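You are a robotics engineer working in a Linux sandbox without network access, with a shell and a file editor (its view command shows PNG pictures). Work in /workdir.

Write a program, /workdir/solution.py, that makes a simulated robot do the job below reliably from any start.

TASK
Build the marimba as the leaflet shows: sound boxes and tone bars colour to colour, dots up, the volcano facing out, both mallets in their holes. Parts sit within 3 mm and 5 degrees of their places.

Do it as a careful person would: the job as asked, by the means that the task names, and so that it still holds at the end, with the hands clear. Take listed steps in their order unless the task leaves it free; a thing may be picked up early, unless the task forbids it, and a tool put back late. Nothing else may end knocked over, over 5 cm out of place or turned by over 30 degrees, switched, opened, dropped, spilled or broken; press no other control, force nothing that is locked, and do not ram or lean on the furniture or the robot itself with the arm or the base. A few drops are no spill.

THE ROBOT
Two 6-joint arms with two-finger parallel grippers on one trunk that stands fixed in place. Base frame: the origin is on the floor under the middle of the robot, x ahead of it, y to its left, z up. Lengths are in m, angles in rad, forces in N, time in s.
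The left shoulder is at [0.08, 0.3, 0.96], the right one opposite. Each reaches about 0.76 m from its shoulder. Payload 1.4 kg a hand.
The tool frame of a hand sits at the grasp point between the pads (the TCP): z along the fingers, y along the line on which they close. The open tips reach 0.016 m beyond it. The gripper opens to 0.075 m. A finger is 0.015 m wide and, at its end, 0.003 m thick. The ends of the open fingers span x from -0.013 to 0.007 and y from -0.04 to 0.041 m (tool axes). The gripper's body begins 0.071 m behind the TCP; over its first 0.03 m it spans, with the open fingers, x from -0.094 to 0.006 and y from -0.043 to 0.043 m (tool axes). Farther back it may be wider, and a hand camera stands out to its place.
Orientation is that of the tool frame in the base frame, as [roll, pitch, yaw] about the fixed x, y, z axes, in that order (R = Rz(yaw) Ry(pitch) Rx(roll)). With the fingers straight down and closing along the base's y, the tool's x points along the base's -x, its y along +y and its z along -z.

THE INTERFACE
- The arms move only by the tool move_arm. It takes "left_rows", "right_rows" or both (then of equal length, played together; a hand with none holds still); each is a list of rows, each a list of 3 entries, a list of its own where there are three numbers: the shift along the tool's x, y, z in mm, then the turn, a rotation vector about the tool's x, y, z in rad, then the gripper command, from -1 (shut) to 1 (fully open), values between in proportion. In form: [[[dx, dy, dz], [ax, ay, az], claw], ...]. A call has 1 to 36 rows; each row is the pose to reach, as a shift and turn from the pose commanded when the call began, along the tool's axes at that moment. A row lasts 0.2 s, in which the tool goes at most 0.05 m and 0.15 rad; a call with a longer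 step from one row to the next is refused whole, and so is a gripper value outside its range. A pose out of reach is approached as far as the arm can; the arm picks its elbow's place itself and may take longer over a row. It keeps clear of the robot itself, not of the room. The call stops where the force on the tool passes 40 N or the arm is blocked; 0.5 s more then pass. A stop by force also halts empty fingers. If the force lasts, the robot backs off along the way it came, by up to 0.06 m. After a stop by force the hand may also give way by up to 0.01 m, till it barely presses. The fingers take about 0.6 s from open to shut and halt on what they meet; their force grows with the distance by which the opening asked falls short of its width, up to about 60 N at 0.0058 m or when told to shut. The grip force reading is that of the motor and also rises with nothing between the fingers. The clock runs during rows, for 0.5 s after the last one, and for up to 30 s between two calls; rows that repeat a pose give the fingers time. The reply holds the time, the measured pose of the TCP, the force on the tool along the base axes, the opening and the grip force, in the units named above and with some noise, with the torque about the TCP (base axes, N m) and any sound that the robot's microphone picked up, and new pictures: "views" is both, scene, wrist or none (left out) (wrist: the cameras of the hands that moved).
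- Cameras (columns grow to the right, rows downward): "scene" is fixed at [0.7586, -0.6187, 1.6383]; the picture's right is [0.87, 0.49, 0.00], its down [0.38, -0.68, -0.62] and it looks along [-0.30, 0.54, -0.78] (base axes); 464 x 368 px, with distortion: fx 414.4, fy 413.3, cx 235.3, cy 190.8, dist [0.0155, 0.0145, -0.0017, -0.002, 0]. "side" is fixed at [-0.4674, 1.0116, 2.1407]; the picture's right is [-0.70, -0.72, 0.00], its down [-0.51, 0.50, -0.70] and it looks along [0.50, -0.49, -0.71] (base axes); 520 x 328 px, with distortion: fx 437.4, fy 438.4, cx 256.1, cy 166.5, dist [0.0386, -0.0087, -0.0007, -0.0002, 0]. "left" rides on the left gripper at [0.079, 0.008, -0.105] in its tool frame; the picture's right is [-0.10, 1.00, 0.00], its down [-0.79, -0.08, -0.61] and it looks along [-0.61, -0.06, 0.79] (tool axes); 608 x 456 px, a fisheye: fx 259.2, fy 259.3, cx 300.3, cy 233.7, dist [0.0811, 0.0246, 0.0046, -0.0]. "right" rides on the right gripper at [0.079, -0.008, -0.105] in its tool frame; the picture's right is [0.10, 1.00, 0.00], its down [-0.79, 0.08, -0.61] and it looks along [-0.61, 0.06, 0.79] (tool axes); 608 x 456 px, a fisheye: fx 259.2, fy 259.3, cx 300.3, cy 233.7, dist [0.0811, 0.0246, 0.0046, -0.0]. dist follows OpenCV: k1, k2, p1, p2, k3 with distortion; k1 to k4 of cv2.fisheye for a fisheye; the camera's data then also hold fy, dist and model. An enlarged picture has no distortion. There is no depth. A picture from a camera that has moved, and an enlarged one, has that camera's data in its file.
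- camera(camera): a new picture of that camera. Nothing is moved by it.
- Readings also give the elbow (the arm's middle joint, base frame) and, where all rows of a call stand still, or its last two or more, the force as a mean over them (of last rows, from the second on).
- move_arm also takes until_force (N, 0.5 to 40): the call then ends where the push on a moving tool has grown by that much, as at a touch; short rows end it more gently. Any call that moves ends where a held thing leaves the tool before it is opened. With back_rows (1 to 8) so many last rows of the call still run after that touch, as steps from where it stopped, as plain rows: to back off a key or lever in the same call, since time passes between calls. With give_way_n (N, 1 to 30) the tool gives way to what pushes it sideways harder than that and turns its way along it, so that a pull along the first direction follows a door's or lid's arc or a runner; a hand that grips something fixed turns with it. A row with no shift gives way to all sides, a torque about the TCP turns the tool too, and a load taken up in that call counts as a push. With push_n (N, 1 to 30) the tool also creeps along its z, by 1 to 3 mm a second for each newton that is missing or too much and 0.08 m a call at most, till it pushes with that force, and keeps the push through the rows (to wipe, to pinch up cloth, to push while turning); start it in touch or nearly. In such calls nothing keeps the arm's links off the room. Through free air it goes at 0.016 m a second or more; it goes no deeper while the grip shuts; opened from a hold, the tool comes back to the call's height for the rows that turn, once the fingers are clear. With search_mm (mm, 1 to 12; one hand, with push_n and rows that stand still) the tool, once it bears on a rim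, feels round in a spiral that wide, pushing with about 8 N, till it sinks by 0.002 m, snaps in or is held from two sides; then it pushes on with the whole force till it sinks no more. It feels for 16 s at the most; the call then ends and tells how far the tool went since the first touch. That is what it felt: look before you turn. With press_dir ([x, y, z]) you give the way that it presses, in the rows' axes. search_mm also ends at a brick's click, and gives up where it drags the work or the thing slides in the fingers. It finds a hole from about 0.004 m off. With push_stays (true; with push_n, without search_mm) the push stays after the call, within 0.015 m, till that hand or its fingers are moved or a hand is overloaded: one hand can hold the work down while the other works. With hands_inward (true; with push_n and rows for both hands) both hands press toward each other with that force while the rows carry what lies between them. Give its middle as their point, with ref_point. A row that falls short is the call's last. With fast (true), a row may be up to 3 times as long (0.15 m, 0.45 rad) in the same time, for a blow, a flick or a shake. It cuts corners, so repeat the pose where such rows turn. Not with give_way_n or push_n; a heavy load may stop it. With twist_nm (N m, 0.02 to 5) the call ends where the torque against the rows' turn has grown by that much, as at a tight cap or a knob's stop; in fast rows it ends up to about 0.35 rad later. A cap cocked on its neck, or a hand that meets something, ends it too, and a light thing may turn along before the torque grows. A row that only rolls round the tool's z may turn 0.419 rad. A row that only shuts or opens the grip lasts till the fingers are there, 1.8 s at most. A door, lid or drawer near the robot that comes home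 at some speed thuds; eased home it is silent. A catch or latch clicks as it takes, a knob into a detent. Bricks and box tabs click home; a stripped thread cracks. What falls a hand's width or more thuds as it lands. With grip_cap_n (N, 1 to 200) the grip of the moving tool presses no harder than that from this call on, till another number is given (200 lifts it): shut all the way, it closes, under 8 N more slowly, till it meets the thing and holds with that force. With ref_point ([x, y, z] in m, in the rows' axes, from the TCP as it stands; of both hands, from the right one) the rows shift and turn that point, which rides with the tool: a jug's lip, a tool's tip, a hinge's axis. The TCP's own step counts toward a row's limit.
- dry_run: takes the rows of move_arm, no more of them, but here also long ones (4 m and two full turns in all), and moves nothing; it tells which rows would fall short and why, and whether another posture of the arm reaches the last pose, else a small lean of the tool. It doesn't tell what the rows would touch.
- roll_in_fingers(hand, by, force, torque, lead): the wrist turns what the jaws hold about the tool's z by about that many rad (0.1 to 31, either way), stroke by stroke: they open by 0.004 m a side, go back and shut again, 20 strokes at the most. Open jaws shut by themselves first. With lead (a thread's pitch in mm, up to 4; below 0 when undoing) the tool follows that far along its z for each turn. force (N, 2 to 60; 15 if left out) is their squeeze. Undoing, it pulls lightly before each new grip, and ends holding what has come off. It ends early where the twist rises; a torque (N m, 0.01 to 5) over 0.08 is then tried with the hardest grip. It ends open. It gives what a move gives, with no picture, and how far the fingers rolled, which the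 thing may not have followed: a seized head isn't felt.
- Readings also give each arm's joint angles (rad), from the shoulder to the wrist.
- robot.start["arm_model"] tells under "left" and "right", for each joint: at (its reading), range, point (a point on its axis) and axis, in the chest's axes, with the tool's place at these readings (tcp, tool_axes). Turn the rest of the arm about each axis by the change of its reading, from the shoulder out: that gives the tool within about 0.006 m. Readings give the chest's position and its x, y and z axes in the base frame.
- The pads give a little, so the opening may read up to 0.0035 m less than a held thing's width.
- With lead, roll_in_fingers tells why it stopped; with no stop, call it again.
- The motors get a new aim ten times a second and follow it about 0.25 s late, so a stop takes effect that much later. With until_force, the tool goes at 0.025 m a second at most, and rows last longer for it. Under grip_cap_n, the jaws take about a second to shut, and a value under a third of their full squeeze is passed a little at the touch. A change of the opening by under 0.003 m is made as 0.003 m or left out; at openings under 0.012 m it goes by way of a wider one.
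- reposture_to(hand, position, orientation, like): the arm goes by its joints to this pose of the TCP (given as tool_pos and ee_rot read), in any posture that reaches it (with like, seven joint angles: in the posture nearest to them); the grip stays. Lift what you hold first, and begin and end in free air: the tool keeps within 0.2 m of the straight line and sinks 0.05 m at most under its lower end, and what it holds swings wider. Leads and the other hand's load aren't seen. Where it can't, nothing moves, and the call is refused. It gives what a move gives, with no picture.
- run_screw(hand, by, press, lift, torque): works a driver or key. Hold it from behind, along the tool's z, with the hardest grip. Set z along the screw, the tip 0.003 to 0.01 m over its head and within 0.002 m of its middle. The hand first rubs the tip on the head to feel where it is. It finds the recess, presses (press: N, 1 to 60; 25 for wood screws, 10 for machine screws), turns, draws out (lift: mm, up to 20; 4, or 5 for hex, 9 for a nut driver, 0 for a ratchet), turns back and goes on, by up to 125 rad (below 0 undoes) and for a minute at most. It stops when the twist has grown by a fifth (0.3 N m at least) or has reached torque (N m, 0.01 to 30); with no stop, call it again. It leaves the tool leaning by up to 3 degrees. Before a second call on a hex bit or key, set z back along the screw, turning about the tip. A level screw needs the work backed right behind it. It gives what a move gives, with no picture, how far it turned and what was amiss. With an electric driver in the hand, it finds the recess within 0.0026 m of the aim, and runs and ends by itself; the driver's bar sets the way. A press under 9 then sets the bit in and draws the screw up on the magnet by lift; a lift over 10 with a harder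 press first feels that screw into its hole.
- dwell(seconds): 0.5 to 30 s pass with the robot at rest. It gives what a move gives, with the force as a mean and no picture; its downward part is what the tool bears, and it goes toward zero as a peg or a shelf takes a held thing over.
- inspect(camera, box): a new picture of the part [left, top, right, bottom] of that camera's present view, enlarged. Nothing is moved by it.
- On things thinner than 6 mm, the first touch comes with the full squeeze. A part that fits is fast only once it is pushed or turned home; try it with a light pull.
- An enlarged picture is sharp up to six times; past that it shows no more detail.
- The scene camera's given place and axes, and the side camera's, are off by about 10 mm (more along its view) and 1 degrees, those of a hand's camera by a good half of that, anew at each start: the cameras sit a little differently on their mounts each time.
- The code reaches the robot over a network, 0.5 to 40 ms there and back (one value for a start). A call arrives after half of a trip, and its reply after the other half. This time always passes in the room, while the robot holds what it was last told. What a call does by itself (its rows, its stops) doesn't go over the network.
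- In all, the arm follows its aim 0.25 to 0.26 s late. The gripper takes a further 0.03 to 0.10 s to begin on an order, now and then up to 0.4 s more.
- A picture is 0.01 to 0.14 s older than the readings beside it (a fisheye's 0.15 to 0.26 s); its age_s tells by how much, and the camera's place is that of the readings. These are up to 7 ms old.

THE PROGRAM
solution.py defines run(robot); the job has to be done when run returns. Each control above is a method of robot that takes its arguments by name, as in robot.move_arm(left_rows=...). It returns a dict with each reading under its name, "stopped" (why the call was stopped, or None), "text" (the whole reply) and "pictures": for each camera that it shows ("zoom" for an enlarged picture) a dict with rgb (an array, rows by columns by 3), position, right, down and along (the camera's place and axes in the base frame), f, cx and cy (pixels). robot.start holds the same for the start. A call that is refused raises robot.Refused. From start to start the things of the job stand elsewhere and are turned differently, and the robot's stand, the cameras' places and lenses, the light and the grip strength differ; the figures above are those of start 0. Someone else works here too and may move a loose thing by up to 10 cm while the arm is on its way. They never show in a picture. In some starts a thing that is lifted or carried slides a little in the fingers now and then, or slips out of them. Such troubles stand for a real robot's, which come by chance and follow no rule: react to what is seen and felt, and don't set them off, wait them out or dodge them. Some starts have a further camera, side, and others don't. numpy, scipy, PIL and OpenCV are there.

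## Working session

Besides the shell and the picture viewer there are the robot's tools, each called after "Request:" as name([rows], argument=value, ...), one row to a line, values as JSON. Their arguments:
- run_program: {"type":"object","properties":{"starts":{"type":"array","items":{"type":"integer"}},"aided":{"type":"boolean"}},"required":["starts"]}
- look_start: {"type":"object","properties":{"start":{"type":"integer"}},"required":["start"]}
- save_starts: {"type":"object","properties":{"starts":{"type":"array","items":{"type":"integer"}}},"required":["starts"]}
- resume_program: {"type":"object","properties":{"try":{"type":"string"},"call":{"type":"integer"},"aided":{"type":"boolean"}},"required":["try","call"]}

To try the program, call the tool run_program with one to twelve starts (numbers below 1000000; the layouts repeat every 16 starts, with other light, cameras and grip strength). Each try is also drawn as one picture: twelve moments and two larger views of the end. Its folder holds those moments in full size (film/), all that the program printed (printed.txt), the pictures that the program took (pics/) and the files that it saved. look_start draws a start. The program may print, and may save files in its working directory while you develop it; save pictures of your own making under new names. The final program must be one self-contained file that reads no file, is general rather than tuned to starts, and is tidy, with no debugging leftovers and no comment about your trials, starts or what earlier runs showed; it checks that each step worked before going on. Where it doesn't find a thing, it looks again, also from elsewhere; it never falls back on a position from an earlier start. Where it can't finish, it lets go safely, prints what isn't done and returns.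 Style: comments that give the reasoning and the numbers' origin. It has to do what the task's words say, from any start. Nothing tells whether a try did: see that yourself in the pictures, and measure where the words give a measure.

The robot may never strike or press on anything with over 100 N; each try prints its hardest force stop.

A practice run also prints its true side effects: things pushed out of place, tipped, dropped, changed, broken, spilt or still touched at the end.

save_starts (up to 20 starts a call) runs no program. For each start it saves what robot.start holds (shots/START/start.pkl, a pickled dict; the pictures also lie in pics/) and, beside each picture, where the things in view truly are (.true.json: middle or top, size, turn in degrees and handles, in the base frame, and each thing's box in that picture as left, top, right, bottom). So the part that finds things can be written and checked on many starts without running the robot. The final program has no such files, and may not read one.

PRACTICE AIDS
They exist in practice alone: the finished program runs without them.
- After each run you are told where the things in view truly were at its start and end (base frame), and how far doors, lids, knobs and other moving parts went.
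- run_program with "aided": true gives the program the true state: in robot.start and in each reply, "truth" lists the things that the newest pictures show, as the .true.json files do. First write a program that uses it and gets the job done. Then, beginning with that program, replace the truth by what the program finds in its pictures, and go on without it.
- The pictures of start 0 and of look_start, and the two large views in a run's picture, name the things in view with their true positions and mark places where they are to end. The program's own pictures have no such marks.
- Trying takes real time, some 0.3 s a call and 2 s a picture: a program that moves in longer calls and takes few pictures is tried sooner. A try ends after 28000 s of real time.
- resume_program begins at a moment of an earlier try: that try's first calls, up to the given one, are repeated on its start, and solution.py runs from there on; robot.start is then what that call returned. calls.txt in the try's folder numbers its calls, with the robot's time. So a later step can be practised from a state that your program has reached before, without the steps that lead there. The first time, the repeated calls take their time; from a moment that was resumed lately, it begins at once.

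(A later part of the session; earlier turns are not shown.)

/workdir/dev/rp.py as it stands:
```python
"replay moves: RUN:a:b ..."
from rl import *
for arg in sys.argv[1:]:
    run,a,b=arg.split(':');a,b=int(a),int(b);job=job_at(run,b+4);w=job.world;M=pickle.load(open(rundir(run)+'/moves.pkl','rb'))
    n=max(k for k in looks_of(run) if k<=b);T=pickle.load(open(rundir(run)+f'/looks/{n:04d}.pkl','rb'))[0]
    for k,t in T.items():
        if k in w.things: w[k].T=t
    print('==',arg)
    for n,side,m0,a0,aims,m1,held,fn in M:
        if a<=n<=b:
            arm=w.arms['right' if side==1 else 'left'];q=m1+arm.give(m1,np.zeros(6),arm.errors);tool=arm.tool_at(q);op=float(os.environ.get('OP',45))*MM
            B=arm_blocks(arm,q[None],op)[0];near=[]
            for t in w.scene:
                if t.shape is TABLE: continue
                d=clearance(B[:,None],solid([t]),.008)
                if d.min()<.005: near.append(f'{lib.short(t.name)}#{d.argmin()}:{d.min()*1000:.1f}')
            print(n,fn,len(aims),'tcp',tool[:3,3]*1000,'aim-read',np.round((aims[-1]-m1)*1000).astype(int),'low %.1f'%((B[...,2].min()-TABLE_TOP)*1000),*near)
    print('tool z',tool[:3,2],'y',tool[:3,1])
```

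```bash
cd /workdir/dev; export OMP_NUM_THREADS=1; for f in ../runs/02[012]*/log.txt; do grep -A4 'reached .* mallet' $f | grep closed | awk '{printf "%s ",$5}'; done | fold -w 200; echo; grep -h "left the tool\|slipped\|has slid" ../runs/02[012]*/log.txt | wc -l;  for f in ../runs/02[012]*/log.txt; do grep 'DO | \|left the tool\|slipped\|has slid' $f | grep -B1 'left the tool\|slipped\|has slid' | grep 'DO' | awk -v f=${f:8:11} '{printf "%s:%s %s %s; ",f,$1,$6,$7}'; done; echo; sed -n '/^def grasps_of/,/^def /p' ../src/h_plan.py; awk -F'[][ ]' '$2>=981 && $2<=991' ../runs/022_start75/log.txt | cut -c1-160; python rp.py 022_start75:984:991 | cut -c1-200; python rl.py 022_start75 984 986 H380
```

```text
24.4/25.0 24.3/25.0 6.5/8.0 6.5/8.0 24.5/25.0 24.5/25.0 6.7/8.0 6.7/8.0 24.5/25.0 24.5/25.0 24.5/25.0 6.5/8.0 6.5/8.0 24.4/25.0 23.5/25.0 24.4/25.0 6.7/8.0 6.7/8.0 6.6/8.0 24.5/25.0 6.6/8.0 6.7/8.0 24
.4/25.0 24.5/25.0 6.7/8.0 24.5/25.0 6.6/8.0 6.6/8.0 24.4/25.0 23.6/25.0 23.8/25.0 24.3/25.0 6.6/8.0 6.7/8.0 24.4/25.0 6.6/8.0 24.5/25.0 6.6/8.0 6.6/8.0 6.6/8.0 6.6/8.0 6.5/8.0 6.6/8.0 24.5/25.0 24.5/2
5.0 24.5/25.0 24.2/25.0 24.5/25.0 6.5/8.0 24.4/25.0 24.4/25.0 24.4/25.0 21.6/25.0 24.4/25.0 24.5/25.0 24.5/25.0 6.5/8.0 6.7/8.0 
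10
020_start33:[213 greenB L6.5h; 020_start44:[54 redB L2.9; 020_start47:[691 redb L0.7; 020_start47:[881 tealb L0.9; 021_start48:[686 push* stand; 021_start53:[904 blueb R1.7; 021_start57:[95 redB R6.7h; 021_start57:[770 redb L0.7; 022_start68:[905 yellowb L0.8; 022_start75:[981 firstM L3.5; 
def grasps_of(shape):
    """The cost grows as less of the pads bears and as the lever to the part's middle grows.
    A mallet is best held from above: a level hand sags, which jams the stick in its hole."""
    found = [pinches_across(block, axis) for block in shape.blocks[:2] for axis in range(3)
             if np.ptp(block[:, axis]) < 0.065 and (axis < 2 or len(shape.blocks) == 1)]
    T, width, bearing = (np.concatenate(column) for column in zip(*found))
    fits = clearance(hand_blocks(T, width + MM), shape.blocks, MM, np.where(PADS > 2 * MM, PADS, 0)[:HAND_BLOCKS]) > 0
    T, width, bearing = T[fits], width[fits], bearing[fits]
    if shape is MALLET:
        T = (pose(rz(np.arange(0, 90, 30) * DEG))[:, None] @ T).reshape(-1, 4, 4)
        width, bearing = np.tile(width, 3), np.tile(bearing, 3)
    return Grasps(T, width, 2 * (1 - bearing) ** 2 + (norm(spot(T, PINCH) - shape.middle) / 0.1) ** 2
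                  + (shape is MALLET) * 1.5 * np.minimum(1 + T[:, 2, 2], 1))


class Space:
    """What an arm has to keep clear of. A load is a shape and its pose in the tool's frame."""

    def __init__(self, arm, things, edge):
        self.arm, self.fixed, self.edge = arm, solid(things), edge

    def room(self, q, opening, enough=TRANSIT_ROOM, also=None, force=(0, 0, 0)):
        """The room beyond its pads that the arm has in some postures. Fingertips may go right down to the table."""
        blocks = arm_blocks(self.arm, q, opening)
        heights = blocks[..., 2].min(-1) - TABLE_TOP
        room = np.where(PADS < 2 * MM, np.minimum(4 * heights, heights + 4 * MM), heights - PADS).min(-1)
        fixed = self.fixed if also is None else np.concatenate([self.fixed, also])
        room[room > 0] = np.minimum(room[room > 0], clearance(blocks[room > 0], fixed, enough, PADS))
        near = (room > 0) & (blocks[:, :HAND_BLOCKS, :, 0].min((1, 2)) < TRUNK.high[0] + 0.05)
        if near.any():
            # The robot shuns its own trunk by the motors' aims, so those must be clear too.
            aims = q[near] - self.arm.errors[ZERO] + self.arm.bracing(q[near], force)
            hand = hand_blocks(chain(self.arm.side, aims)[2], np.broadcast_to(opening, len(q))[near])
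            room[near] = np.minimum(room[near], clearance(hand, TRUNK.blocks, enough, SELF_PAD))
        return np.minimum(room, enough)

    def brink(self, centres):
        """For parts with these middles, from 0 to 1, how easily a clumsy finger would push them off the table."""
        return np.clip((self.edge + 0.05 - centres[..., 0]) / 0.03, 0, 1) * (centres[..., 2] < LYING)

    def peril(self, centres):
        """A price for holding parts with these middles so near the edge that they would bounce off the table if they slipped."""
        height = centres[..., 2] - LYING
        return 1.5 * np.clip((self.edge + 0.02 + 0.5 * np.minimum(height, 0.12) - centres[..., 0]) / 0.05, 0, 1) * np.clip(height / 0.05, 0, 1)

    def load_room(self, q, load, chosen=slice(None)):
        blocks = blocks_at(load[0].blocks, self.arm.tool_at(q) @ load[1])
        return np.minimum(clearance(blocks, self.fixed[chosen], TRANSIT_ROOM), blocks[..., 2].min((1, 2)) - TABLE_TOP)

    def way_out(self, tool, opening, load=None, also=None):
        """The best straight way from a tight place into the open, if there is one.
        Blocks that the load sits deep in are a socket, and out of a socket the only way is up."""
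        back, inward = -tool[:3, 2], unit((0.06 - tool[0, 3], -0.3 * self.arm.side - tool[1, 3], 0))
        directions, socket = [back, unit(back + UP), UP, unit(back + inward / 2)], np.zeros(len(self.fixed), bool)
        if load:
            own = blocks_at(load[0].blocks, tool @ load[1])
            socket = clearance(self.fixed[:, None], own, MM) < -4 * MM
            slants = [unit(UP + rz(turn) @ inward * 0.7) for turn in np.array([0, 1, -1, 2]) * np.pi / 2]
            directions = [UP] if socket.any() else [UP, unit(back + UP), back, *slants, unit((1.5, 0, 1))]
        best = None
        for rank, direction in enumerate(directions):
            q, margin = self.arm.solve(shift(np.outer(WAY_STEPS, direction)) @ tool)
            q = q[:leading(margin > 0)]
            if len(q) < 3:
                continue
            room = self.room(q, opening, also=also)
            passable, squeeze = room > min(room[0], ROOMY) * 0.7 - 0.3 * MM, 0
            if load:
                beside = self.load_room(q, load, ~socket)
                passable &= beside > min(beside[0], 0) - 1.5 * MM
                squeeze, room = max(-beside[2:].min(), 0), np.minimum(room, self.load_room(q, load))
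            worth = (room - 0.04 * WAY_STEPS[:len(q)])[:max(leading(passable), 1)]
            end = int(worth.argmax())
            cost = 0.1 * rank + (1 - room[end] / TRANSIT_ROOM) ** 2 + squeeze / (2 * MM)
            if load and not socket.any():
                cost += self.peril(spot(tool @ load[1], load[0].middle) + np.outer(WAY_STEPS[:end + 1], direction)).max()
            if end > 1 and room[end] > 3 * MM and (best is None or cost < best.cost):
                tight = end - leading(room[end:0:-1] > min(room[0], ROOMY) + 2 * MM)
                best = Way(direction, WAY_STEPS[end], WAY_STEPS[min(tight + 1, end)], cost)
            if best and best.cost < 0.1 * rank + 0.15:
                break
        return best


class Route:
    """A way for an arm between two postures. The room asked for grows from what the ends have.
    A load stays low and over the table, in case it slips."""

    rng = np.random.default_rng(0)      # shared, so that a second search doesn't repeat the first

    def __init__(self, space, start, goal, opening, load):
        self.space, self.arm, self.opening, self.load = space, space.arm, opening, load
        self.ends, self.wish = np.array([start, goal]), 0.9 * TRANSIT_ROOM
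        self.at_ends = self.room(self.ends) - 0.25 * np.abs(self.room(self.ends)) - MM

    def room(self, q):
        room = self.space.room(q, self.opening)
        return np.minimum(room, self.space.load_room(q, self.load)) if self.load else room

    def lack(self, q):
        asked = np.minimum((self.at_ends + 0.2 * norm((q[:, None] - self.ends) * LEVERS)).min(1), self.wish)
        if not self.load:
            return asked - self.room(q)
        x, y, _ = spot(self.arm.tool_at(np.vstack([self.ends, q])) @ self.load[1], self.load[0].middle).T
        beyond = np.maximum(min(*x[:2] - 0.015, self.space.edge + 0.04) - x, np.abs(y) - max(*np.abs(y[:2]) + 0.03, 0.55))
        return np.maximum(asked - self.room(q), beyond[2:])

    @staticmethod
    def line(a, b):
        return np.linspace(a, b, int(norm((b - a) * LEVERS) / 0.008) + 2)

    def within_range(self, q):
        return np.clip(q, self.arm.lowest + 0.02, self.arm.highest - 0.02)

    def cloud(self, count):
        """Free postures above the straight line, and `count` more that are scattered about those."""
        shares = np.concatenate([np.repeat(np.linspace(0, 1, 5), 6), np.clip(self.rng.uniform(-0.2, 1.2, count), 0, 1)])
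        rises = np.concatenate([np.tile([0.02, 0.05, 0.09, 0.13, 0.17, 0.22], 5), self.rng.uniform(0, 0.25, count)])
        below = self.arm.tool_at(self.ends[0] + np.outer(shares, self.ends[1] - self.ends[0]))
        nodes = self.arm.solve(shift(np.outer(rises, UP)) @ below)[0]
        nodes[30:] += self.rng.normal(0, 0.07, (count, 6)) * self.rng.random((count, 1)) / LEVERS
        nodes = self.within_range(nodes)
        return nodes[self.lack(nodes) <= 0]

    def groped(self, tries):
        """The corners of some free way, if trees that are grown at random from both ends meet."""
        def grow(tree, target):
            branch = min(tree, key=lambda branch: norm((branch[-1] - target) * LEVERS))
            points = self.line(branch[-1], target)[1:]
            free = leading(self.lack(points) <= 0)
            tree += [branch + [points[free - 1]]] if free > 1 or free == len(points) else []
            return free == len(points)

        trees, hints = [[[end]] for end in self.ends], np.vstack([self.cloud(100), OUTLOOKS])
        for k in range(tries):
            own, other = trees[k % 2], trees[1 - k % 2]
            base = hints[self.rng.integers(len(hints))] if k % 6 < 2 else own[self.rng.integers(len(own))][-1]
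            size = len(own)
            grow(own, self.within_range(base + self.rng.normal(0, 0.05, 6) / LEVERS))
            if len(own) > size and grow(other, own[-1][-1]):
                return trees[0][-1] + trees[1][-1][-2::-1]
        return None

    def shortest(self, between, sure=False):
        """The corners of the shortest way through some postures, or None; if `sure`, they make a free way
        as they stand. A link is only tested once it is on the shortest way, and where it fails, all that pass near fail too."""
        nodes = np.vstack([self.ends[0], *between, self.ends[1]])
        heights, spans = self.arm.tool_at(nodes)[:, 2, 3] - TABLE_TOP, norm((nodes[:, None] - nodes) * LEVERS) + 1e-9
        lengths = (spans + 0.03) * (1 + bool(self.load) * (heights + heights[:, None]))
        free, barred = np.eye(len(nodes), k=1, dtype=bool) & sure, np.zeros(spans.shape, bool)
        for _ in range(100):
            before, path = dijkstra(np.where(barred & ~free, np.inf, lengths), indices=0, return_predecessors=True)[1], [len(nodes) - 1]
            while path[0] > 0:
                path.insert(0, before[path[0]])
            link = next((link for link in zip(path, path[1:]) if not free[link]), None) if path[0] == 0 else ()
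            if not link:
                return nodes[path] if link is None else None
            points = self.line(*nodes[list(link)])
            lacking = self.lack(points)
            free[link], barred[link] = lacking.max() <= 0, True
            if lacking.max() > 0:
                far = norm((nodes - points[lacking.argmax()]) * LEVERS)
                ahead = (far[:, None] ** 2 - far ** 2 + spans ** 2) / (2 * spans)
                share = np.clip(ahead, 0, spans)
                barred |= far[:, None] ** 2 - share * (2 * ahead - share) < min(lacking.max() + 0.015, 0.7 * far[[0, -1]].min()) ** 2
        return nodes if sure else None

    def rows(self):
        corners = self.shortest(self.cloud(0))
        corners = self.shortest(self.cloud(100)) if corners is None else corners
        for self.wish, tries in ((self.wish, 200), (8 * MM, 300), (3 * MM, 500)):
            found = corners is None and self.groped(tries)
            if found:
                corners = self.shortest([q for a, b in zip(found, found[1:]) for q in ((a + b) / 2, b)][:-1], True)
        if corners is None:
            raise Setback(f"the {self.arm.name} arm has no clear way")
        return [q for a, b in zip(corners, corners[1:]) for q in paced(self.line(a, b), self.room)]


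def paced(line, room):
[981 t1519 r2428] look r 3 eye [ 0.3  0.1  0.1  1.3 -1.1 -1.1] frame 0.67/418 0.3; purpleB 0.12/32; tealb 0.48/253; blueb 0.49/317; pinkb 0.67/333 1.2; purpleb 
[981 t1519 r2428] put pink bar [-1.  -0.2  0.1] 0.3deg
[981 t1519 r2429] DO | firstM L3.5
[984 t1532 r2439] look l 1 eye [-0.2 -0.4 -0.5 -1.   1.4 -0.7] firstM 0.87/148 0.8 
[987 t1536 r2443] reached first mallet miss 1.4 room 5.0 open 37 off(tool) [-0.4 -0.3 -1.3] q [-0.56, 0.9, 1.54, 0.26, 1.85, 1.97]
[988 t1537 r2443] closed 21.6/25.0
[990 t1539 r2446] afresh left False
[991 t1540 r2447] SETBACK the left arm was stopped: stopped in row 3 (left hand): the held thing left the tool; the commanded pose is now the measured one
== 022_start75:984:991
985 follow 7 tcp [503.93 608.92 768.57] aim-read [ -5  30 -24 -21  17  -8] low 4.5
986 settle 3 tcp [504.37 607.61 768.74] aim-read [ -1   1  -1   0 -19 -14] low 4.7
987 settle 3 tcp [504.32 607.61 768.8 ] aim-read [  1   0   0   0 -17   0] low 4.8
988 grip 2 tcp [504.73 607.96 769.11] aim-read [-1  0  0  2 -3 -2] low 5.1
990 follow 6 tcp [505.69 608.05 782.96] aim-read [ 11 -47 -21  38  17  16] low 18.9
991 grip 2 tcp [505.43 608.43 782.71] aim-read [ 1 -1  0  0  0  0] low 18.7
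tool z [ 0.21  0.46 -0.86] y [-0.45 -0.74 -0.5 ]
```

View /workdir/v/s.png

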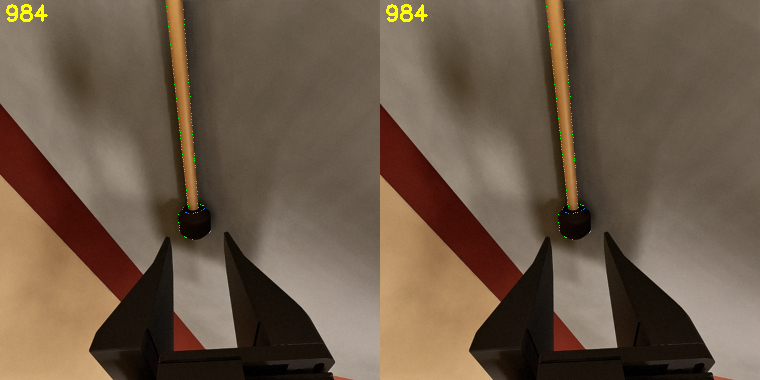

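```bash
cd /workdir; wc -l src/*.py; ls dev | head -100
```

```text
   114 src/a_geom.py
   214 src/b_shape.py
   148 src/c_models.py
   306 src/d_fit.py
   362 src/e_arm.py
   216 src/f_find.py
   590 src/g_world.py
   337 src/h_plan.py
   302 src/i_hands.py
   318 src/j_nudge.py
   334 src/k_task.py
  3241 total
build.py
c1.py
c10.py
c11.py
c2.py
c3.py
c4.py
c5.py
c6.py
c7.py
c8.py
c9.py
d1.py
d2.py
d3.py
d4.py
dbg.py
draw.py
draw2.py
draw3.py
draw4.py
draw5.py
draw6.py
f1.py
g1.py
kin.py
kinsim.py
lib.py
m1.py
m2.py
m3.py
m4.py
m5.py
m6.py
mont.py
o1.py
o2.py
p1.py
p2.py
p3.py
pmodels.py
pq.py
pv.py
pw.py
px.py
py.py
pz.py
q1.py
r1.py
r2.py
r3.py
r4.py
r5.py
r6.py
rl.py
rm.py
rp.py
rq.py
spy.py
stitch.py
sub.py
survey_base.py
t.py
t1.py
t10.py
t2.py
t3.py
t4.py
t5.py
t6.py
t7.py
t8.py
t9.py
tc.py
top.py
tri.py
truth.py
u1.py
u2.py
u3.py
u4.py
u5.py
u6.py
u7.py
x1.py
x2.py
x3.py
y1.py
y2.py
y3.py
y4.py
y5.py
```

```bash
cd /workdir; cat src/g_world.py
```

```text
# ======================================================================================
# The world as the program knows it
# ======================================================================================

BAR_NAMES, BOX_NAMES = [f"{colour} bar" for colour in COLOURS], [f"{colour} box" for colour in COLOURS]
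MALLET_NAMES = ["first mallet", "second mallet"]
# Each loose part with the paint that gives it away. The plainest colours come first, since a part
# that is found no longer misleads the search for the others.
PARTS = {names[k]: (shapes[k], COLOURS[k]) for names, shapes in ((BOX_NAMES, BOXES), (BAR_NAMES, BARS))
         for k in (3, 4, 5, 6, 7, 2, 0, 1)}
PARTS.update({"panel": (PANEL, "pine"), **{name: (MALLET, "head") for name in MALLET_NAMES}})

# Where each part belongs, in the frame's axes. A collar rests on the deck and a bar on the rails.
SEATS = {name: seat(slot_x(k), 0, DECK + 20 - box_length(k) / 2) for k, name in enumerate(BOX_NAMES)}
SEATS["panel"] = seat(0, -81.3, SILL + 33.5)
SEATS.update({name: seat(slot_x(k), 0, RAIL + 7.7) for k, name in enumerate(BAR_NAMES)})
SEATS.update({name: seat(222, y, MALLET_FOOT) for name, y in zip(MALLET_NAMES, (32, -32))})

# Joint angles, the same for either arm: out of the way at the side, and a round of outlooks that
# keep the hand above everything and between them show the arm's half of the table from all sides.
HOME = np.array([-0.9, -0.1, 1.6, 1.4, 1.57, 0])
OUTLOOKS = np.array([[-0.05, 0.04, 1.73, 1.22, 1.99, -0.78], [-0.21, 0.33, 1.3, 1.11, 1.53, -1.38],
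                     [0.06, 0.38, 1.2, 1.22, 1.34, -1.66], [0.42, 0.62, 1.1, 0.91, 1.89, -1.96],
                     [0.72, 0.49, 1.23, 1.44, 2.0, -1.96], [0.88, 0.2, 1.57, 1.3, 1.79, -1.96],
                     [0.08, -0.22, 1.97, 0.93, 1.31, -0.48], [0.32, -0.16, 1.86, 1.04, 1.19, 1.1],
                     [-0.54, -0.18, 2.07, 1.44, 0.95, 0.67]])
PAST_FINGERS = [110, 45, 490, 300]      # the part of a hand camera's picture that the hand leaves free
WORK_AREA = np.array([[0.13, -0.66], [0.87, 0.66]])
LYING = TABLE_TOP + 0.033               # the middle of a part on the table is lower, in the rack or the stand higher
GOOD_MATCH = 0.5                        # right poses reach 0.6 to 0.9, wrong ones stay under 0.4
LEAST_GAIN = 0.5                        # in log odds; a part that is put where another is known to be gains nothing


def table_gains(views):
    """Gains for a camera's red, green and blue that make the bare table mid grey."""
    colours = []
    for view in views:
        pixels = grid(*(np.arange(4, side - 4, 8) for side in view.size))
        rays = view.rays(pixels)
        x, y, _ = (view.eye + rays * ((TABLE_TOP - view.eye[2]) / np.minimum(rays[:, 2:], -1e-3))).T
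        bare = (x > 0.3) & (x < 0.85) & (np.abs(y) < 0.6) & (trace(view.eye, rays, view.riders + view.others)[1] < 0)
        colours.append(view.raw[tuple(pixels[bare].astype(int).T[::-1])])
    colours = np.vstack(colours).astype(float)
    colours = colours[(colours.min(1) > 0.62 * colours.max(1)) & (colours[:, 1] > 60)]
    shadow, paper = np.percentile(colours[:, 1], (30, 75))
    return PAINTS["table"] / np.median(colours[(colours[:, 1] >= shadow) & (colours[:, 1] <= paper)], 0)


def places_within(low, high):
    """Points at which a coloured patch of a part may be: on the table, in the rack or on the frame."""
    low, high = np.maximum(low, WORK_AREA[0]), np.minimum(high, WORK_AREA[1])
    heights = TABLE_TOP + MM * np.array([12, 27, 45, 65, 85, 105, 125, 145, 165, 185])
    return grid(np.arange(low[0], high[0], 0.009), np.arange(low[1], high[1], 0.009), heights)


class World:
    """The frame's first found pose defines the base frame; the arms' error models take up the rest."""

    def __init__(self, robot):
        self.robot = robot
        self.arms = {name: Arm(robot, name) for name in ("left", "right")}
        self.things = {"trunk": Thing("trunk", TRUNK, np.eye(4)), "table": Thing("table", TABLE, shift((0.14, 0, TABLE_TOP)))}
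        self.gains, self.mounts = {}, {}        # each camera's white balance, and the fixed ones' true poses
        self.seated, self.suspects, self.missed = set(), set(), set()
        self.attempt, self.failures = None, []  # a thing, and the tool's pose in its axes: now, and where that went wrong

    def __getitem__(self, name):
        return self.things[name]

    @property
    def scene(self):
        return list(self.things.values())

    def other(self, arm):
        return self.arms["left" if arm.name == "right" else "right"]

    def holder(self, thing):
        return next((arm for arm in self.arms.values() if arm.held is thing), None)

    def group(self, thing):
        """A thing, and those that go along when it slides: what is fitted to it or stands in it."""
        if thing.name == "frame":
            return [thing] + [self[name] for name in self.seated]
        riders = [other for other in self.scene if other.name in PARTS and not self.holder(other) and thing.name in ("rack", "stand")]
        return [thing] + [other for other in riders if other.centre[2] > LYING
                          and (np.abs(spot(inv(thing.T), other.centre)) < thing.shape.high - 0.012)[:2].all()]

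    def slide(self, thing, T):
        change = T @ inv(thing.T)
        change = pose(rz(heading(change)), change[:3, 3])       # made exact, or rounding errors would feed on themselves
        for member in self.group(thing):
            member.T = change @ member.T

    @contextlib.contextmanager
    def supposing(self, thing, T):
        before = [(member, member.T) for member in self.group(thing)]
        self.slide(thing, T)
        yield
        for member, T in before:
            member.T = T

    def is_home(self, name):
        """Whether a part sits in its seat, to within what the task allows."""
        if name not in self.things or self.holder(self[name]):
            return False
        thing, home = self[name], self["frame"].T @ SEATS[name]
        R = home[:3, :3].T @ thing.T[:3, :3]
        along = 1 if name in MALLET_NAMES else R[0, 0] if name == "panel" else abs(R[0, 0])
        return norm(thing.centre - spot(home, thing.shape.middle)) < 3 * MM and min(along, R[2, 2]) > np.cos(5 * DEG)

    def shunning(self, thing, tools):
        """A price for poses of the tool, in a thing's axes, that are like those that failed on it."""
        unlike = [norm(traits(tools) - traits(tool)) for failed, tool in self.failures if failed.name == thing.name]
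        return sum((1.5 * np.exp(-far ** 2 / 4) for far in unlike), np.zeros(len(tools)))

    def space(self, arm, without=(), other=None):
        """What is in an arm's way; `other` is a posture to reckon the other arm in."""
        mate = self.other(arm)
        links = mate.links(mate.q if other is None else other, mate.width)
        for link in links if mate.held and other is None else ():
            link.T = mate.held.T @ inv(mate.tool @ mate.hold) @ link.T     # the hand is where its load was seen
        things = [thing for thing in self.scene if thing is not arm.held and thing not in without]
        return Space(arm, things + links, self["table"].T[0, 3])

    def travel(self, arm, q, opening=None):
        """Nearly all such moves end within 9 mm. Otherwise the count of the commanded pose is off, or something is in the way."""
        q, opening = np.clip(q, arm.lowest, arm.highest), arm.opening if opening is None else opening
        goal = arm.tool_at(q)
        try:
            rows = Route(self.space(arm), arm.q, q, arm.width if arm.held else opening, arm.load).rows()
            arm.trail = [arm.q]
            arm.follow(rows, opening)
            if gap(arm.tool, goal)[0] > 9 * MM:
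                arm.start_afresh()
                arm.glide(goal)
            if gap(arm.tool, goal)[0] > 15 * MM:
                raise Setback(f"the {arm.name} arm has met something")
        except Setback:
            self.retrace(arm)
            raise

    def retrace(self, arm):
        """Go back a little the way that the arm came, into the open if that isn't far."""
        space, trail = self.space(arm), np.array(arm.trail)
        trail = trail[norm((trail - arm.q) * LEVERS).argmin()::-1]
        far = norm((trail - arm.q) * LEVERS)
        room = np.minimum(space.room(trail, arm.width), space.load_room(trail, arm.load) if arm.held else 1)
        arm.follow(trail[:leading((far < 0.03) | (room < 5 * MM) & (far < 0.2)) + 1])

    def back_out(self, arm):
        """Leave a tight place by the best straight way."""
        space = self.space(arm)
        room = min(space.room(arm.q[None], arm.width)[0], space.load_room(arm.q[None], arm.load)[0] if arm.held else 1)
        way = room < 2 * MM and space.way_out(arm.tool, arm.width, arm.load)
        if way:
            arm.glide(shift(way.direction * way.length) @ arm.tool)

    def park(self, arm):
        """After a handover the other hand may hem this one in, and then has to make way first."""
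        if np.abs(arm.q - HOME).max() < 0.1:
            return
        try:
            self.travel(arm, HOME)
        except Setback:
            if gap(arm.tool, self.other(arm).tool)[0] > 0.25:
                raise
            self.travel(self.other(arm), OUTLOOKS[1])
            self.travel(arm, HOME)

    # ---- pictures

    def picture(self, camera, box):
        reply = self.robot.inspect(camera=camera, box=[int(side) for side in box])
        postures = {name: (arm.motors, arm.lash, arm.width) for name, arm in self.arms.items()}
        view = View(reply["pictures"]["zoom"], camera, postures, self.gains.get(camera, 1))
        view.T = self.mounts.get(camera, view.T)
        return self.put_arms(view)

    def put_arms(self, view):
        """Tell a view where the robot's links were when it was taken."""
        view.riders, view.others = [], []
        for name, (motors, lash, width) in view.postures.items():
            arm = self.arms[name]
            links = arm.links(motors + arm.give(motors, lash, arm.errors), width)
            if name == view.camera:
                view.T, view.riders = links[2].T @ arm.lens, links[:3]
            else:
                view.others += links
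        return view

    def freedom_of(self, view, on_hand=False):
        basis = self.arms[view.camera].expect(view, on_hand)
        freedom = Freedom([self.put_arms(view)], view.T)
        freedom.basis, freedom.members = basis, [view] if on_hand else freedom.members
        return freedom

    def tiles(self, camera):
        """The work area as a fixed camera sees it, in pictures about half a metre wide."""
        whole = View(self.robot.start["pictures"][camera])
        corners = whole.project(grid((0.17, 0.87), (-0.6, 0.6), (TABLE_TOP, TABLE_TOP + 0.06)))[0]
        low, high = np.maximum(corners.min(0), 0), np.minimum(corners.max(0), whole.size)
        counts = np.maximum(np.round((high - low) * norm(whole.eye - [0.5, 0, TABLE_TOP]) / (0.5 * whole.f)), 1)
        step = (high - low) / counts
        return [self.picture(camera, np.r_[np.maximum(low + k * step - 6, 0), np.minimum(low + (k + 1) * step + 6, whole.size)])
                for k in grid(*map(np.arange, counts))]

    def close_ups(self, point, reach=0.12):
        """Pictures of a place by those fixed cameras that have a clear sight of some of it."""
        views, links = [], [link for arm in self.arms.values() for link in arm.links(arm.q, arm.width)]
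        for camera, T in self.mounts.items():
            whole, points = View(self.robot.start["pictures"][camera]), point + grid(*[(-0.04, 0, 0.04)] * 2, [0])
            whole.T = T
            (pixel, depth), sight = whole.project(point), points - whole.eye
            if whole.holds(pixel, 10) and (trace(whole.eye, unit(sight), links)[0] > norm(sight)).mean() > 0.3:
                half = max(reach * whole.f / depth, whole.size[0] / 12)
                views.append(self.picture(camera, np.r_[np.maximum(pixel - half, 0), np.minimum(pixel + half, whole.size)]))
        return views

    def survey(self):
        """Pictures of the whole table, by the fixed cameras and from the arms' outlooks. A low hand rises first."""
        for arm in self.arms.values():
            if arm.tool[2, 3] < 1:
                rise = shift(np.outer(np.linspace(0, 1.02 - arm.tool[2, 3], 6)[1:], UP)) @ arm.tool
                arm.follow(np.clip(arm.solve(rise)[0], arm.lowest, arm.highest))
        for arm in self.arms.values():
            self.park(arm)
        views = [view for camera in ("scene", "side") if camera in self.robot.start["pictures"] for view in self.tiles(camera)]
        for arm in self.arms.values():
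            for q in OUTLOOKS:
                self.travel(arm, q, FULL_OPENING)
                views.append(self.picture(arm.name, PAST_FINGERS))
            self.park(arm)
        return views

    # ---- the first look round

    def take_stock(self, views):
        """Find the frame, calibrate the cameras on it, then find everything else."""
        cameras = {view.camera: [other for other in views if other.camera == view.camera] for view in views}
        for camera, own in cameras.items():
            self.gains[camera] = table_gains(own)
            for view in own:
                view.balance(self.gains[camera])
        self.find_frame(cameras)
        views = []
        for camera, own in cameras.items():
            views += self.calibrate(self.arms[camera], own) if camera in self.arms else self.register(own)
        for view in views:
            if view.camera not in self.arms:
                self.put_arms(view)
        self["trunk"].T = shift(np.mean([arm.errors[BASE][:3] for arm in self.arms.values()], 0))
        self.find_furniture(views)
        self.find_parts(PARTS, views, places_within(*WORK_AREA), (2, 4, 8))
        for arm in self.arms.values():
            for view in cameras[arm.name][::3]:
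                self.find_fingers(arm, view)
        return views

    def find_frame(self, cameras):
        """Colours from all sides place it roughly. Then single pictures, each fitted to the edges by
        itself since no camera's pose is known well yet, vote on which end is which and where it is."""
        evidence, frame = Evidence(sum(cameras.values(), []), self.scene), Thing("frame", FRAME, None)
        poses = flat_poses(np.arange(0.3, 0.8, 0.025), np.arange(-0.35, 0.36, 0.025), np.arange(0, 360, 9) * DEG)
        guesses = np.array(flat_guesses(evidence, FRAME, poses, 6, 0.015))
        frame.T = guess = guesses[evidence.score(FRAME, guesses, 1000)[0].argmax()]
        self.things["frame"], votes = frame, []
        voters = [view for camera, own in cameras.items() for view in self.by_frame_seen(own)[:3 if camera in self.arms else 1]]
        for frame.T in (guess, guess @ shift(FRAME.middle) @ HALF_TURN @ shift(-FRAME.middle)):
            votes.append([])
            for view in voters:
                eye, freedom = view.T, Freedom([view], shift(frame.centre), 0.014, (0.03, 0.03, 0.045))
< truncated lines 272-357 >
...e(views, self.scene), Thing(name, shape, None)
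                guesses = before.get(name, []) + self.usual_poses(name) + loose_guesses(evidence, shape, paint, places, count)
                guesses = [thing.T for thing.T in guesses if evidence.lead(thing, paint) > -0.3]
                gain, agreement = choose(thing, guesses, views, evidence, self.scene)
                TRACE('part', count, name, gain, agreement, thing, guesses and evidence.lead(thing, paint))
                if (gain > LEAST_GAIN and agreement > GOOD_MATCH - 0.02 * (min(count, 8) - 4)
                        and evidence.lead(thing, paint) > 0 and (paint < len(COLOURS) or self.could_be(thing))):
                    self.things[name] = thing
        for name in names:
            if name in self.things:
                self.face_about(self[name], views)
                polish(self[name], views, self.scene)
        return [name for name in names if name not in self.things]

    def could_be(self, thing):
        """Plain wood may be mistaken for a part that has no bright patch, but then mostly where none could rest.
        The shapes have no real holes, so a mallet that stands in one would count as sunk in."""
        return could_rest(thing, self.scene) or thing.shape is MALLET and any(
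            norm(thing.centre - spot(T, MALLET.middle)) < 0.03 for name in MALLET_NAMES for T in self.usual_poses(name))

    def face_about(self, thing, views):
        """If the thing is the panel and proves to be another way round, correct that; gives whether it was."""
        turn, holder = turn_to_picture(thing, views, self.scene) if thing.shape is PANEL else None, self.holder(thing)
        if turn is not None:
            thing.T = thing.T @ turn
            self.seated.discard(thing.name)
            if holder:
                holder.hold = holder.hold @ turn
        return turn is not None

    def usual_poses(self, name):
        """A part may be in its seat, in the stand, or in one of the rack's slots or end holes."""
        poses = [self["frame"].T @ SEATS[name]]
        if name == "panel" and "stand" in self.things:
            poses += [self["stand"].T @ IN_STAND, self["stand"].T @ IN_STAND @ HALF_TURN]
        if name in MALLET_NAMES and "rack" in self.things:
            poses += [self["rack"].T @ seat(x, 0, 8) for x in (-222, 222)]
        if name in BOX_NAMES and "rack" in self.things:
            poses += [self["rack"].T @ seat(x, 0, 8 + box_length(BOX_NAMES.index(name)) / 2) for x in range(-175, 200, 50)]
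        return poses

    def find_stand(self, views, places, count):
        """The stand is plain wood, so it is sought together with the panel in it."""
        scene = [thing for thing in self.scene if thing.name != "stand"]
        evidence, both = Evidence(views, scene), Thing("stand", STANDING_PANEL, None)
        places, guesses = places[np.abs(places[:, 2] - TABLE_TOP - 0.05) < 0.025], []
        for place in evidence.spots(PAINT["pine"], places, count // 2) + evidence.spots(PAINT["cream"], places, count):
            poses = flat_poses(*(place[:2, None] + np.arange(-0.06, 0.061, 0.008)), np.arange(0, 180, 10) * DEG)
            guesses += flat_guesses(evidence.near(place, 7), both.shape, poses, 1, 0.005)
        gain, agreement = choose(both, guesses + [T @ HALF_TURN for T in guesses], views, evidence, scene, True)
        TRACE('part', count, 'stand', gain, agreement, both, 0)
        if gain > 0 and agreement > GOOD_MATCH:
            self.things["stand"] = Thing("stand", STAND, both.T)

    # ---- keeping track

    def leeway(self, thing, doubt, arm):
        """How a thing may have moved: in the plane of this arm's pads, flat on the table, or any way."""
        turn = doubt / min(thing.shape.radius, 0.15)
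        if arm.held is thing:
            return Freedom([thing], thing.T @ inv(arm.hold) @ shift(PINCH), (doubt, 0.3 * MM, doubt), (0.008, turn, 0.008))
        level = lain_down(thing) if thing.name in PARTS else thing.T
        if level is not None and thing.away_from(level) < 0.1 * MM:
            return sliding(self.group(thing) if thing.name == "frame" else [thing], doubt, turn)
        return Freedom([thing], shift(thing.centre), doubt, turn)

    def look(self, arm, wanted=(), close_up=None):
        """A picture by an arm's camera (and close-ups of a place by the fixed ones) corrects the arm and all
        that it shows, together. What doesn't fit becomes a suspect; for a wanted thing that is a setback."""
        views = [self.picture(arm.name, PAST_FINGERS)] + ([] if close_up is None else self.close_ups(close_up))
        eye, scene = self.freedom_of(views[0]), self.scene
        arm.carry_along()
        eye.members += [arm.held] if arm.held else []
        shown = [thing for thing in scene if thing.name not in ("table", "trunk", "leaflet")]
        counts = sum(np.bincount(Edges(view, shown, scene, 12).owner, minlength=len(scene)) for view in views)
        sought = [thing for thing in shown if thing in wanted
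                  or counts[scene.index(thing)] > 8 and thing.name not in self.suspects]
        own = {thing: self.leeway(thing, thing.doubt, arm) for thing in sought if thing.name not in self.seated}
        freedoms = [eye, *own.values()] + [Freedom([view], shift(close_up), 1.2 * MM, 0.001) for view in views[1:]]
        if sought:
            fit_finely(views, sought, scene, freedoms, (8, 4), 400)
        for thing in (thing for thing in wanted if thing in own):
            agreement = match(views, thing, scene)[0]
            for doubt, enough in ((3 * MM, 0.75), (10 * MM, 0.55), (25 * MM, 0.4)):
                if agreement < enough and (doubt < 20 * MM or thing is arm.held):
                    before = [(member, member.T) for member in own[thing].members]
                    fit(views, [thing], scene, [self.leeway(thing, doubt, arm)])
                    found = match(views, thing, scene)[0]
                    if found > agreement + 0.02 + 6 * doubt:
                        agreement = found
                    else:
                        for member, T in before:
                            member.T = T
            if agreement < 0.62 and thing.shape in BOXES and not self.holder(thing) and lain_down(thing) is not None:
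                before, thing.T = thing.T, quarter_rolled(thing)
                if polish(thing, views, scene) < agreement + 0.12:
                    thing.T = before
        if sought:
            covariance = fit_finely(views, sought, scene, freedoms, (4, 2), 400)
            scores = dict(zip(sought, matches(views, sought, scene)))
            if arm.held:
                arm.hold = inv(views[0].riders[2].T) @ arm.held.T
            if sum((score - 0.4) * count for thing, (score, count) in scores.items() if thing is not arm.held) > 0:
                arm.learn(eye.moved, covariance[:6, :6])
            for thing, (score, count) in scores.items():
                if thing.name not in self.seated and is_amiss(thing, score, count, views, scene, thing in wanted):
                    self.suspects.add(thing.name)
                elif count > 60:
                    self.suspects.discard(thing.name)
                    thing.doubt = max(thing.doubt / 2, 0.4 * MM if thing.name == "frame" else MM)
            arm.carry_along()
            TRACE('look', arm, views, sought, scores, eye, own, wanted)
        if any(self.face_about(thing, views) for thing in wanted):
            self.attempt = None
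            raise Setback("the panel is another way round")
        if arm.held and arm.held.name in self.suspects and self.has_slid(arm):
            raise Setback(f"the {arm.held.name} has slid in the fingers")
        for thing in wanted:
            if thing.name in self.suspects:
                raise Setback(f"the {thing.name} isn't where it should be")
        return views

    def track(self, thing, views, reach):
        """Find a thing again that has slid to within `reach` of where it is believed to be."""
        group = self.group(thing)
        scene, lead = [other for other in self.scene if other not in group], max(group, key=lambda member: member.shape.radius)
        offsets, before = np.linspace(-1, 1, 9 + 4 * int(reach / 0.05)), lead.T
        x, y, turn = grid(offsets * reach, offsets * reach, offsets * min(1.5 * reach / lead.shape.radius, 1)).T
        poses = pose(rz(turn), lead.centre + np.c_[x, y, 0 * x]) @ shift(-lead.centre) @ before
        evidence = Evidence(views, scene)
        choose(lead, [before] + flat_guesses(evidence, lead.shape, poses, 3, reach / len(offsets)), views, evidence, scene, True)
        for member in group:
            member.T, member.doubt = member.T if member is lead else lead.T @ inv(before) @ member.T, 3 * MM

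    def lose(self, arm):
        """What has slipped out of a hand is taken to be on the table below it, until it is found."""
        thing, arm.held = arm.held, None
        thing.T = shift((TABLE_TOP + 0.01 - thing.centre[2]) * UP) @ thing.T
        self.suspects.add(thing.name)

    def has_slid(self, arm):
        """Seek a held part that fits its pictures poorly; it can only have moved in the plane of the pads.
        Unless it fits clearly better elsewhere, just too little of it showed."""
        thing, tool, before = arm.held, arm.tool, arm.hold
        views = [self.picture(arm.name, PAST_FINGERS)] + self.close_ups(tool[:3, 3], 0.2)
        scene = [other for other in self.scene if other is not thing]
        evidence, offsets = Evidence(views, scene), np.linspace(-0.03, 0.03, 11)
        x, z, turn = grid(offsets, offsets, np.arange(-90, 91, 6) * DEG).T
        poses = tool @ shift(PINCH) @ pose(ry(turn), np.c_[x, 0 * x, z]) @ shift(-PINCH) @ arm.hold
        found = [(max(match(views, thing, self.scene)[0] + 0.12, GOOD_MATCH), before)]
        for thing.T in distinct(poses, evidence.score(thing.shape, poses, 100)[0], 4, thing.shape, 0.008):
            arm.hold = inv(tool) @ thing.T
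            fit(views, [thing], self.scene, [self.leeway(thing, 5 * MM, arm)])
            found.append((match(views, thing, self.scene)[0], inv(tool) @ thing.T))
        arm.hold = max(found, key=lambda entry: entry[0])[1]
        arm.carry_along()
        TRACE('in hand', thing.name, [round(entry[0], 2) for entry in found])
        self.suspects.discard(thing.name)
        return arm.hold is not before

    def outlooks_on(self, places):
        """The free arms' outlooks that show some places best, three for each place."""
        options, chosen = [(arm, q) for arm in self.arms.values() if not arm.held for q in OUTLOOKS], set()
        fixed = [thing for thing in self.scene if thing.name not in self.suspects]
        for place in places:
            points, worth = place + grid(*[(-0.06, -0.02, 0.02, 0.06)] * 2, [0]), []
            for arm, q in options:
                lens = arm.tool_at(q) @ arm.lens
                sight = points - lens[:3, 3]
                ahead = unit(sight) @ lens[:3, :3] @ unit((0, -0.3, 1)) > 0.8
                worth.append((ahead & (trace(lens[:3, 3], unit(sight), fixed)[0] > norm(sight) - 0.02)) @ (1 / norm(sight)))
            chosen |= set(np.argsort(worth)[-3:])
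        return [options[k] for k in sorted(chosen)]

    def review(self, everywhere=False):
        """Look for the suspects from elsewhere: near where they were, or else all over the table, then also for what is missing."""
        names = [name for name in dict.fromkeys([*self.things, *PARTS]) if not self.holder(self.things.get(name, self))
                 and (name in self.suspects if name in self.things else everywhere)]
        places = [] if everywhere else [self[name].centre for name in names]
        places = [place if place[2] < TABLE_TOP + 0.16 else np.append(place[:2], TABLE_TOP + 0.05) for place in places]
        for arm in self.arms.values():
            self.park(arm)
        views = ([view for camera in self.mounts for view in self.tiles(camera)] if everywhere
                 else [view for place in places for view in self.close_ups(place, 0.2)])
        options = [(arm, q) for arm in self.arms.values() if not arm.held for q in OUTLOOKS]
        for arm, q in options if everywhere else self.outlooks_on(places):
            self.park(self.other(arm))
            self.travel(arm, q, FULL_OPENING)
            views += self.look(arm)
        names += [name for name in self.suspects - set(names) if everywhere and not self.holder(self[name])]
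        for name in names:
            if name not in PARTS:
                self.track(self[name], views, 0.11)
        self.seated -= set(names)
        near = [places_within(place[:2] - 0.17, place[:2] + 0.17) for place in places] or [places_within(*WORK_AREA)]
        missing = self.find_parts([name for name in PARTS if name in names], views, np.vstack(near))
        self.suspects -= set(names)
        self.seated |= {name for name in names if name in PARTS and self.is_home(name)}
        TRACE('reviewed', names, 'everywhere' if everywhere else 'near', 'missing', missing)
        if missing and not everywhere:
            self.review(True)
        elif missing:
            self.missed |= set(missing)
            raise Setback(f"the {missing[0]} isn't in sight")

    def all_home(self):
        """A last look at the marimba from several sides. A part that fits the pictures far better somewhere
        other than in its seat no longer counts as fitted. The boxes, seen home before, are under the bars now."""
        frame, views = self["frame"], []
        for arm, q in self.outlooks_on(carry(frame.T, [(x, 0, RAIL * MM) for x in (-0.13, 0.13)])):
            self.park(self.other(arm))
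            self.travel(arm, q, FULL_OPENING)
            views += self.look(arm, [frame])
        self.face_about(self["panel"], views)
        for name in self.seated - set(BOX_NAMES):
            thing, before = self[name], self[name].T
            at_home = match(views, thing, self.scene)[0]
            agreement = polish(thing, views, self.scene)
            TRACE('final', name, round(at_home, 2), round(agreement, 2), self.is_home(name))
            if self.is_home(name) or agreement < at_home + 0.15:
                thing.T = before
            else:
                self.seated.discard(name)
        return len(self.seated) == len(PARTS) and not self.suspects


def is_amiss(thing, agreement, count, views, scene, wanted):
    """Edges fade in shadow and gloss, so where they agree poorly the colours have a say. A part in its
    true place gains 1 to 4 in log odds, and one that is gone loses as much."""
    if count < (25 if wanted else 50) or agreement > GOOD_MATCH + 0.05:
        return False
    total, seen = Evidence(views, [other for other in scene if other is not thing]).score(thing.shape, thing.T[None], 600)[:, 0]
    TRACE('doubt', thing.name, agreement, count, total / (seen + 2))
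    return agreement + 0.12 * total / (seen + 2) < (0.36 if wanted else 0.2)
```

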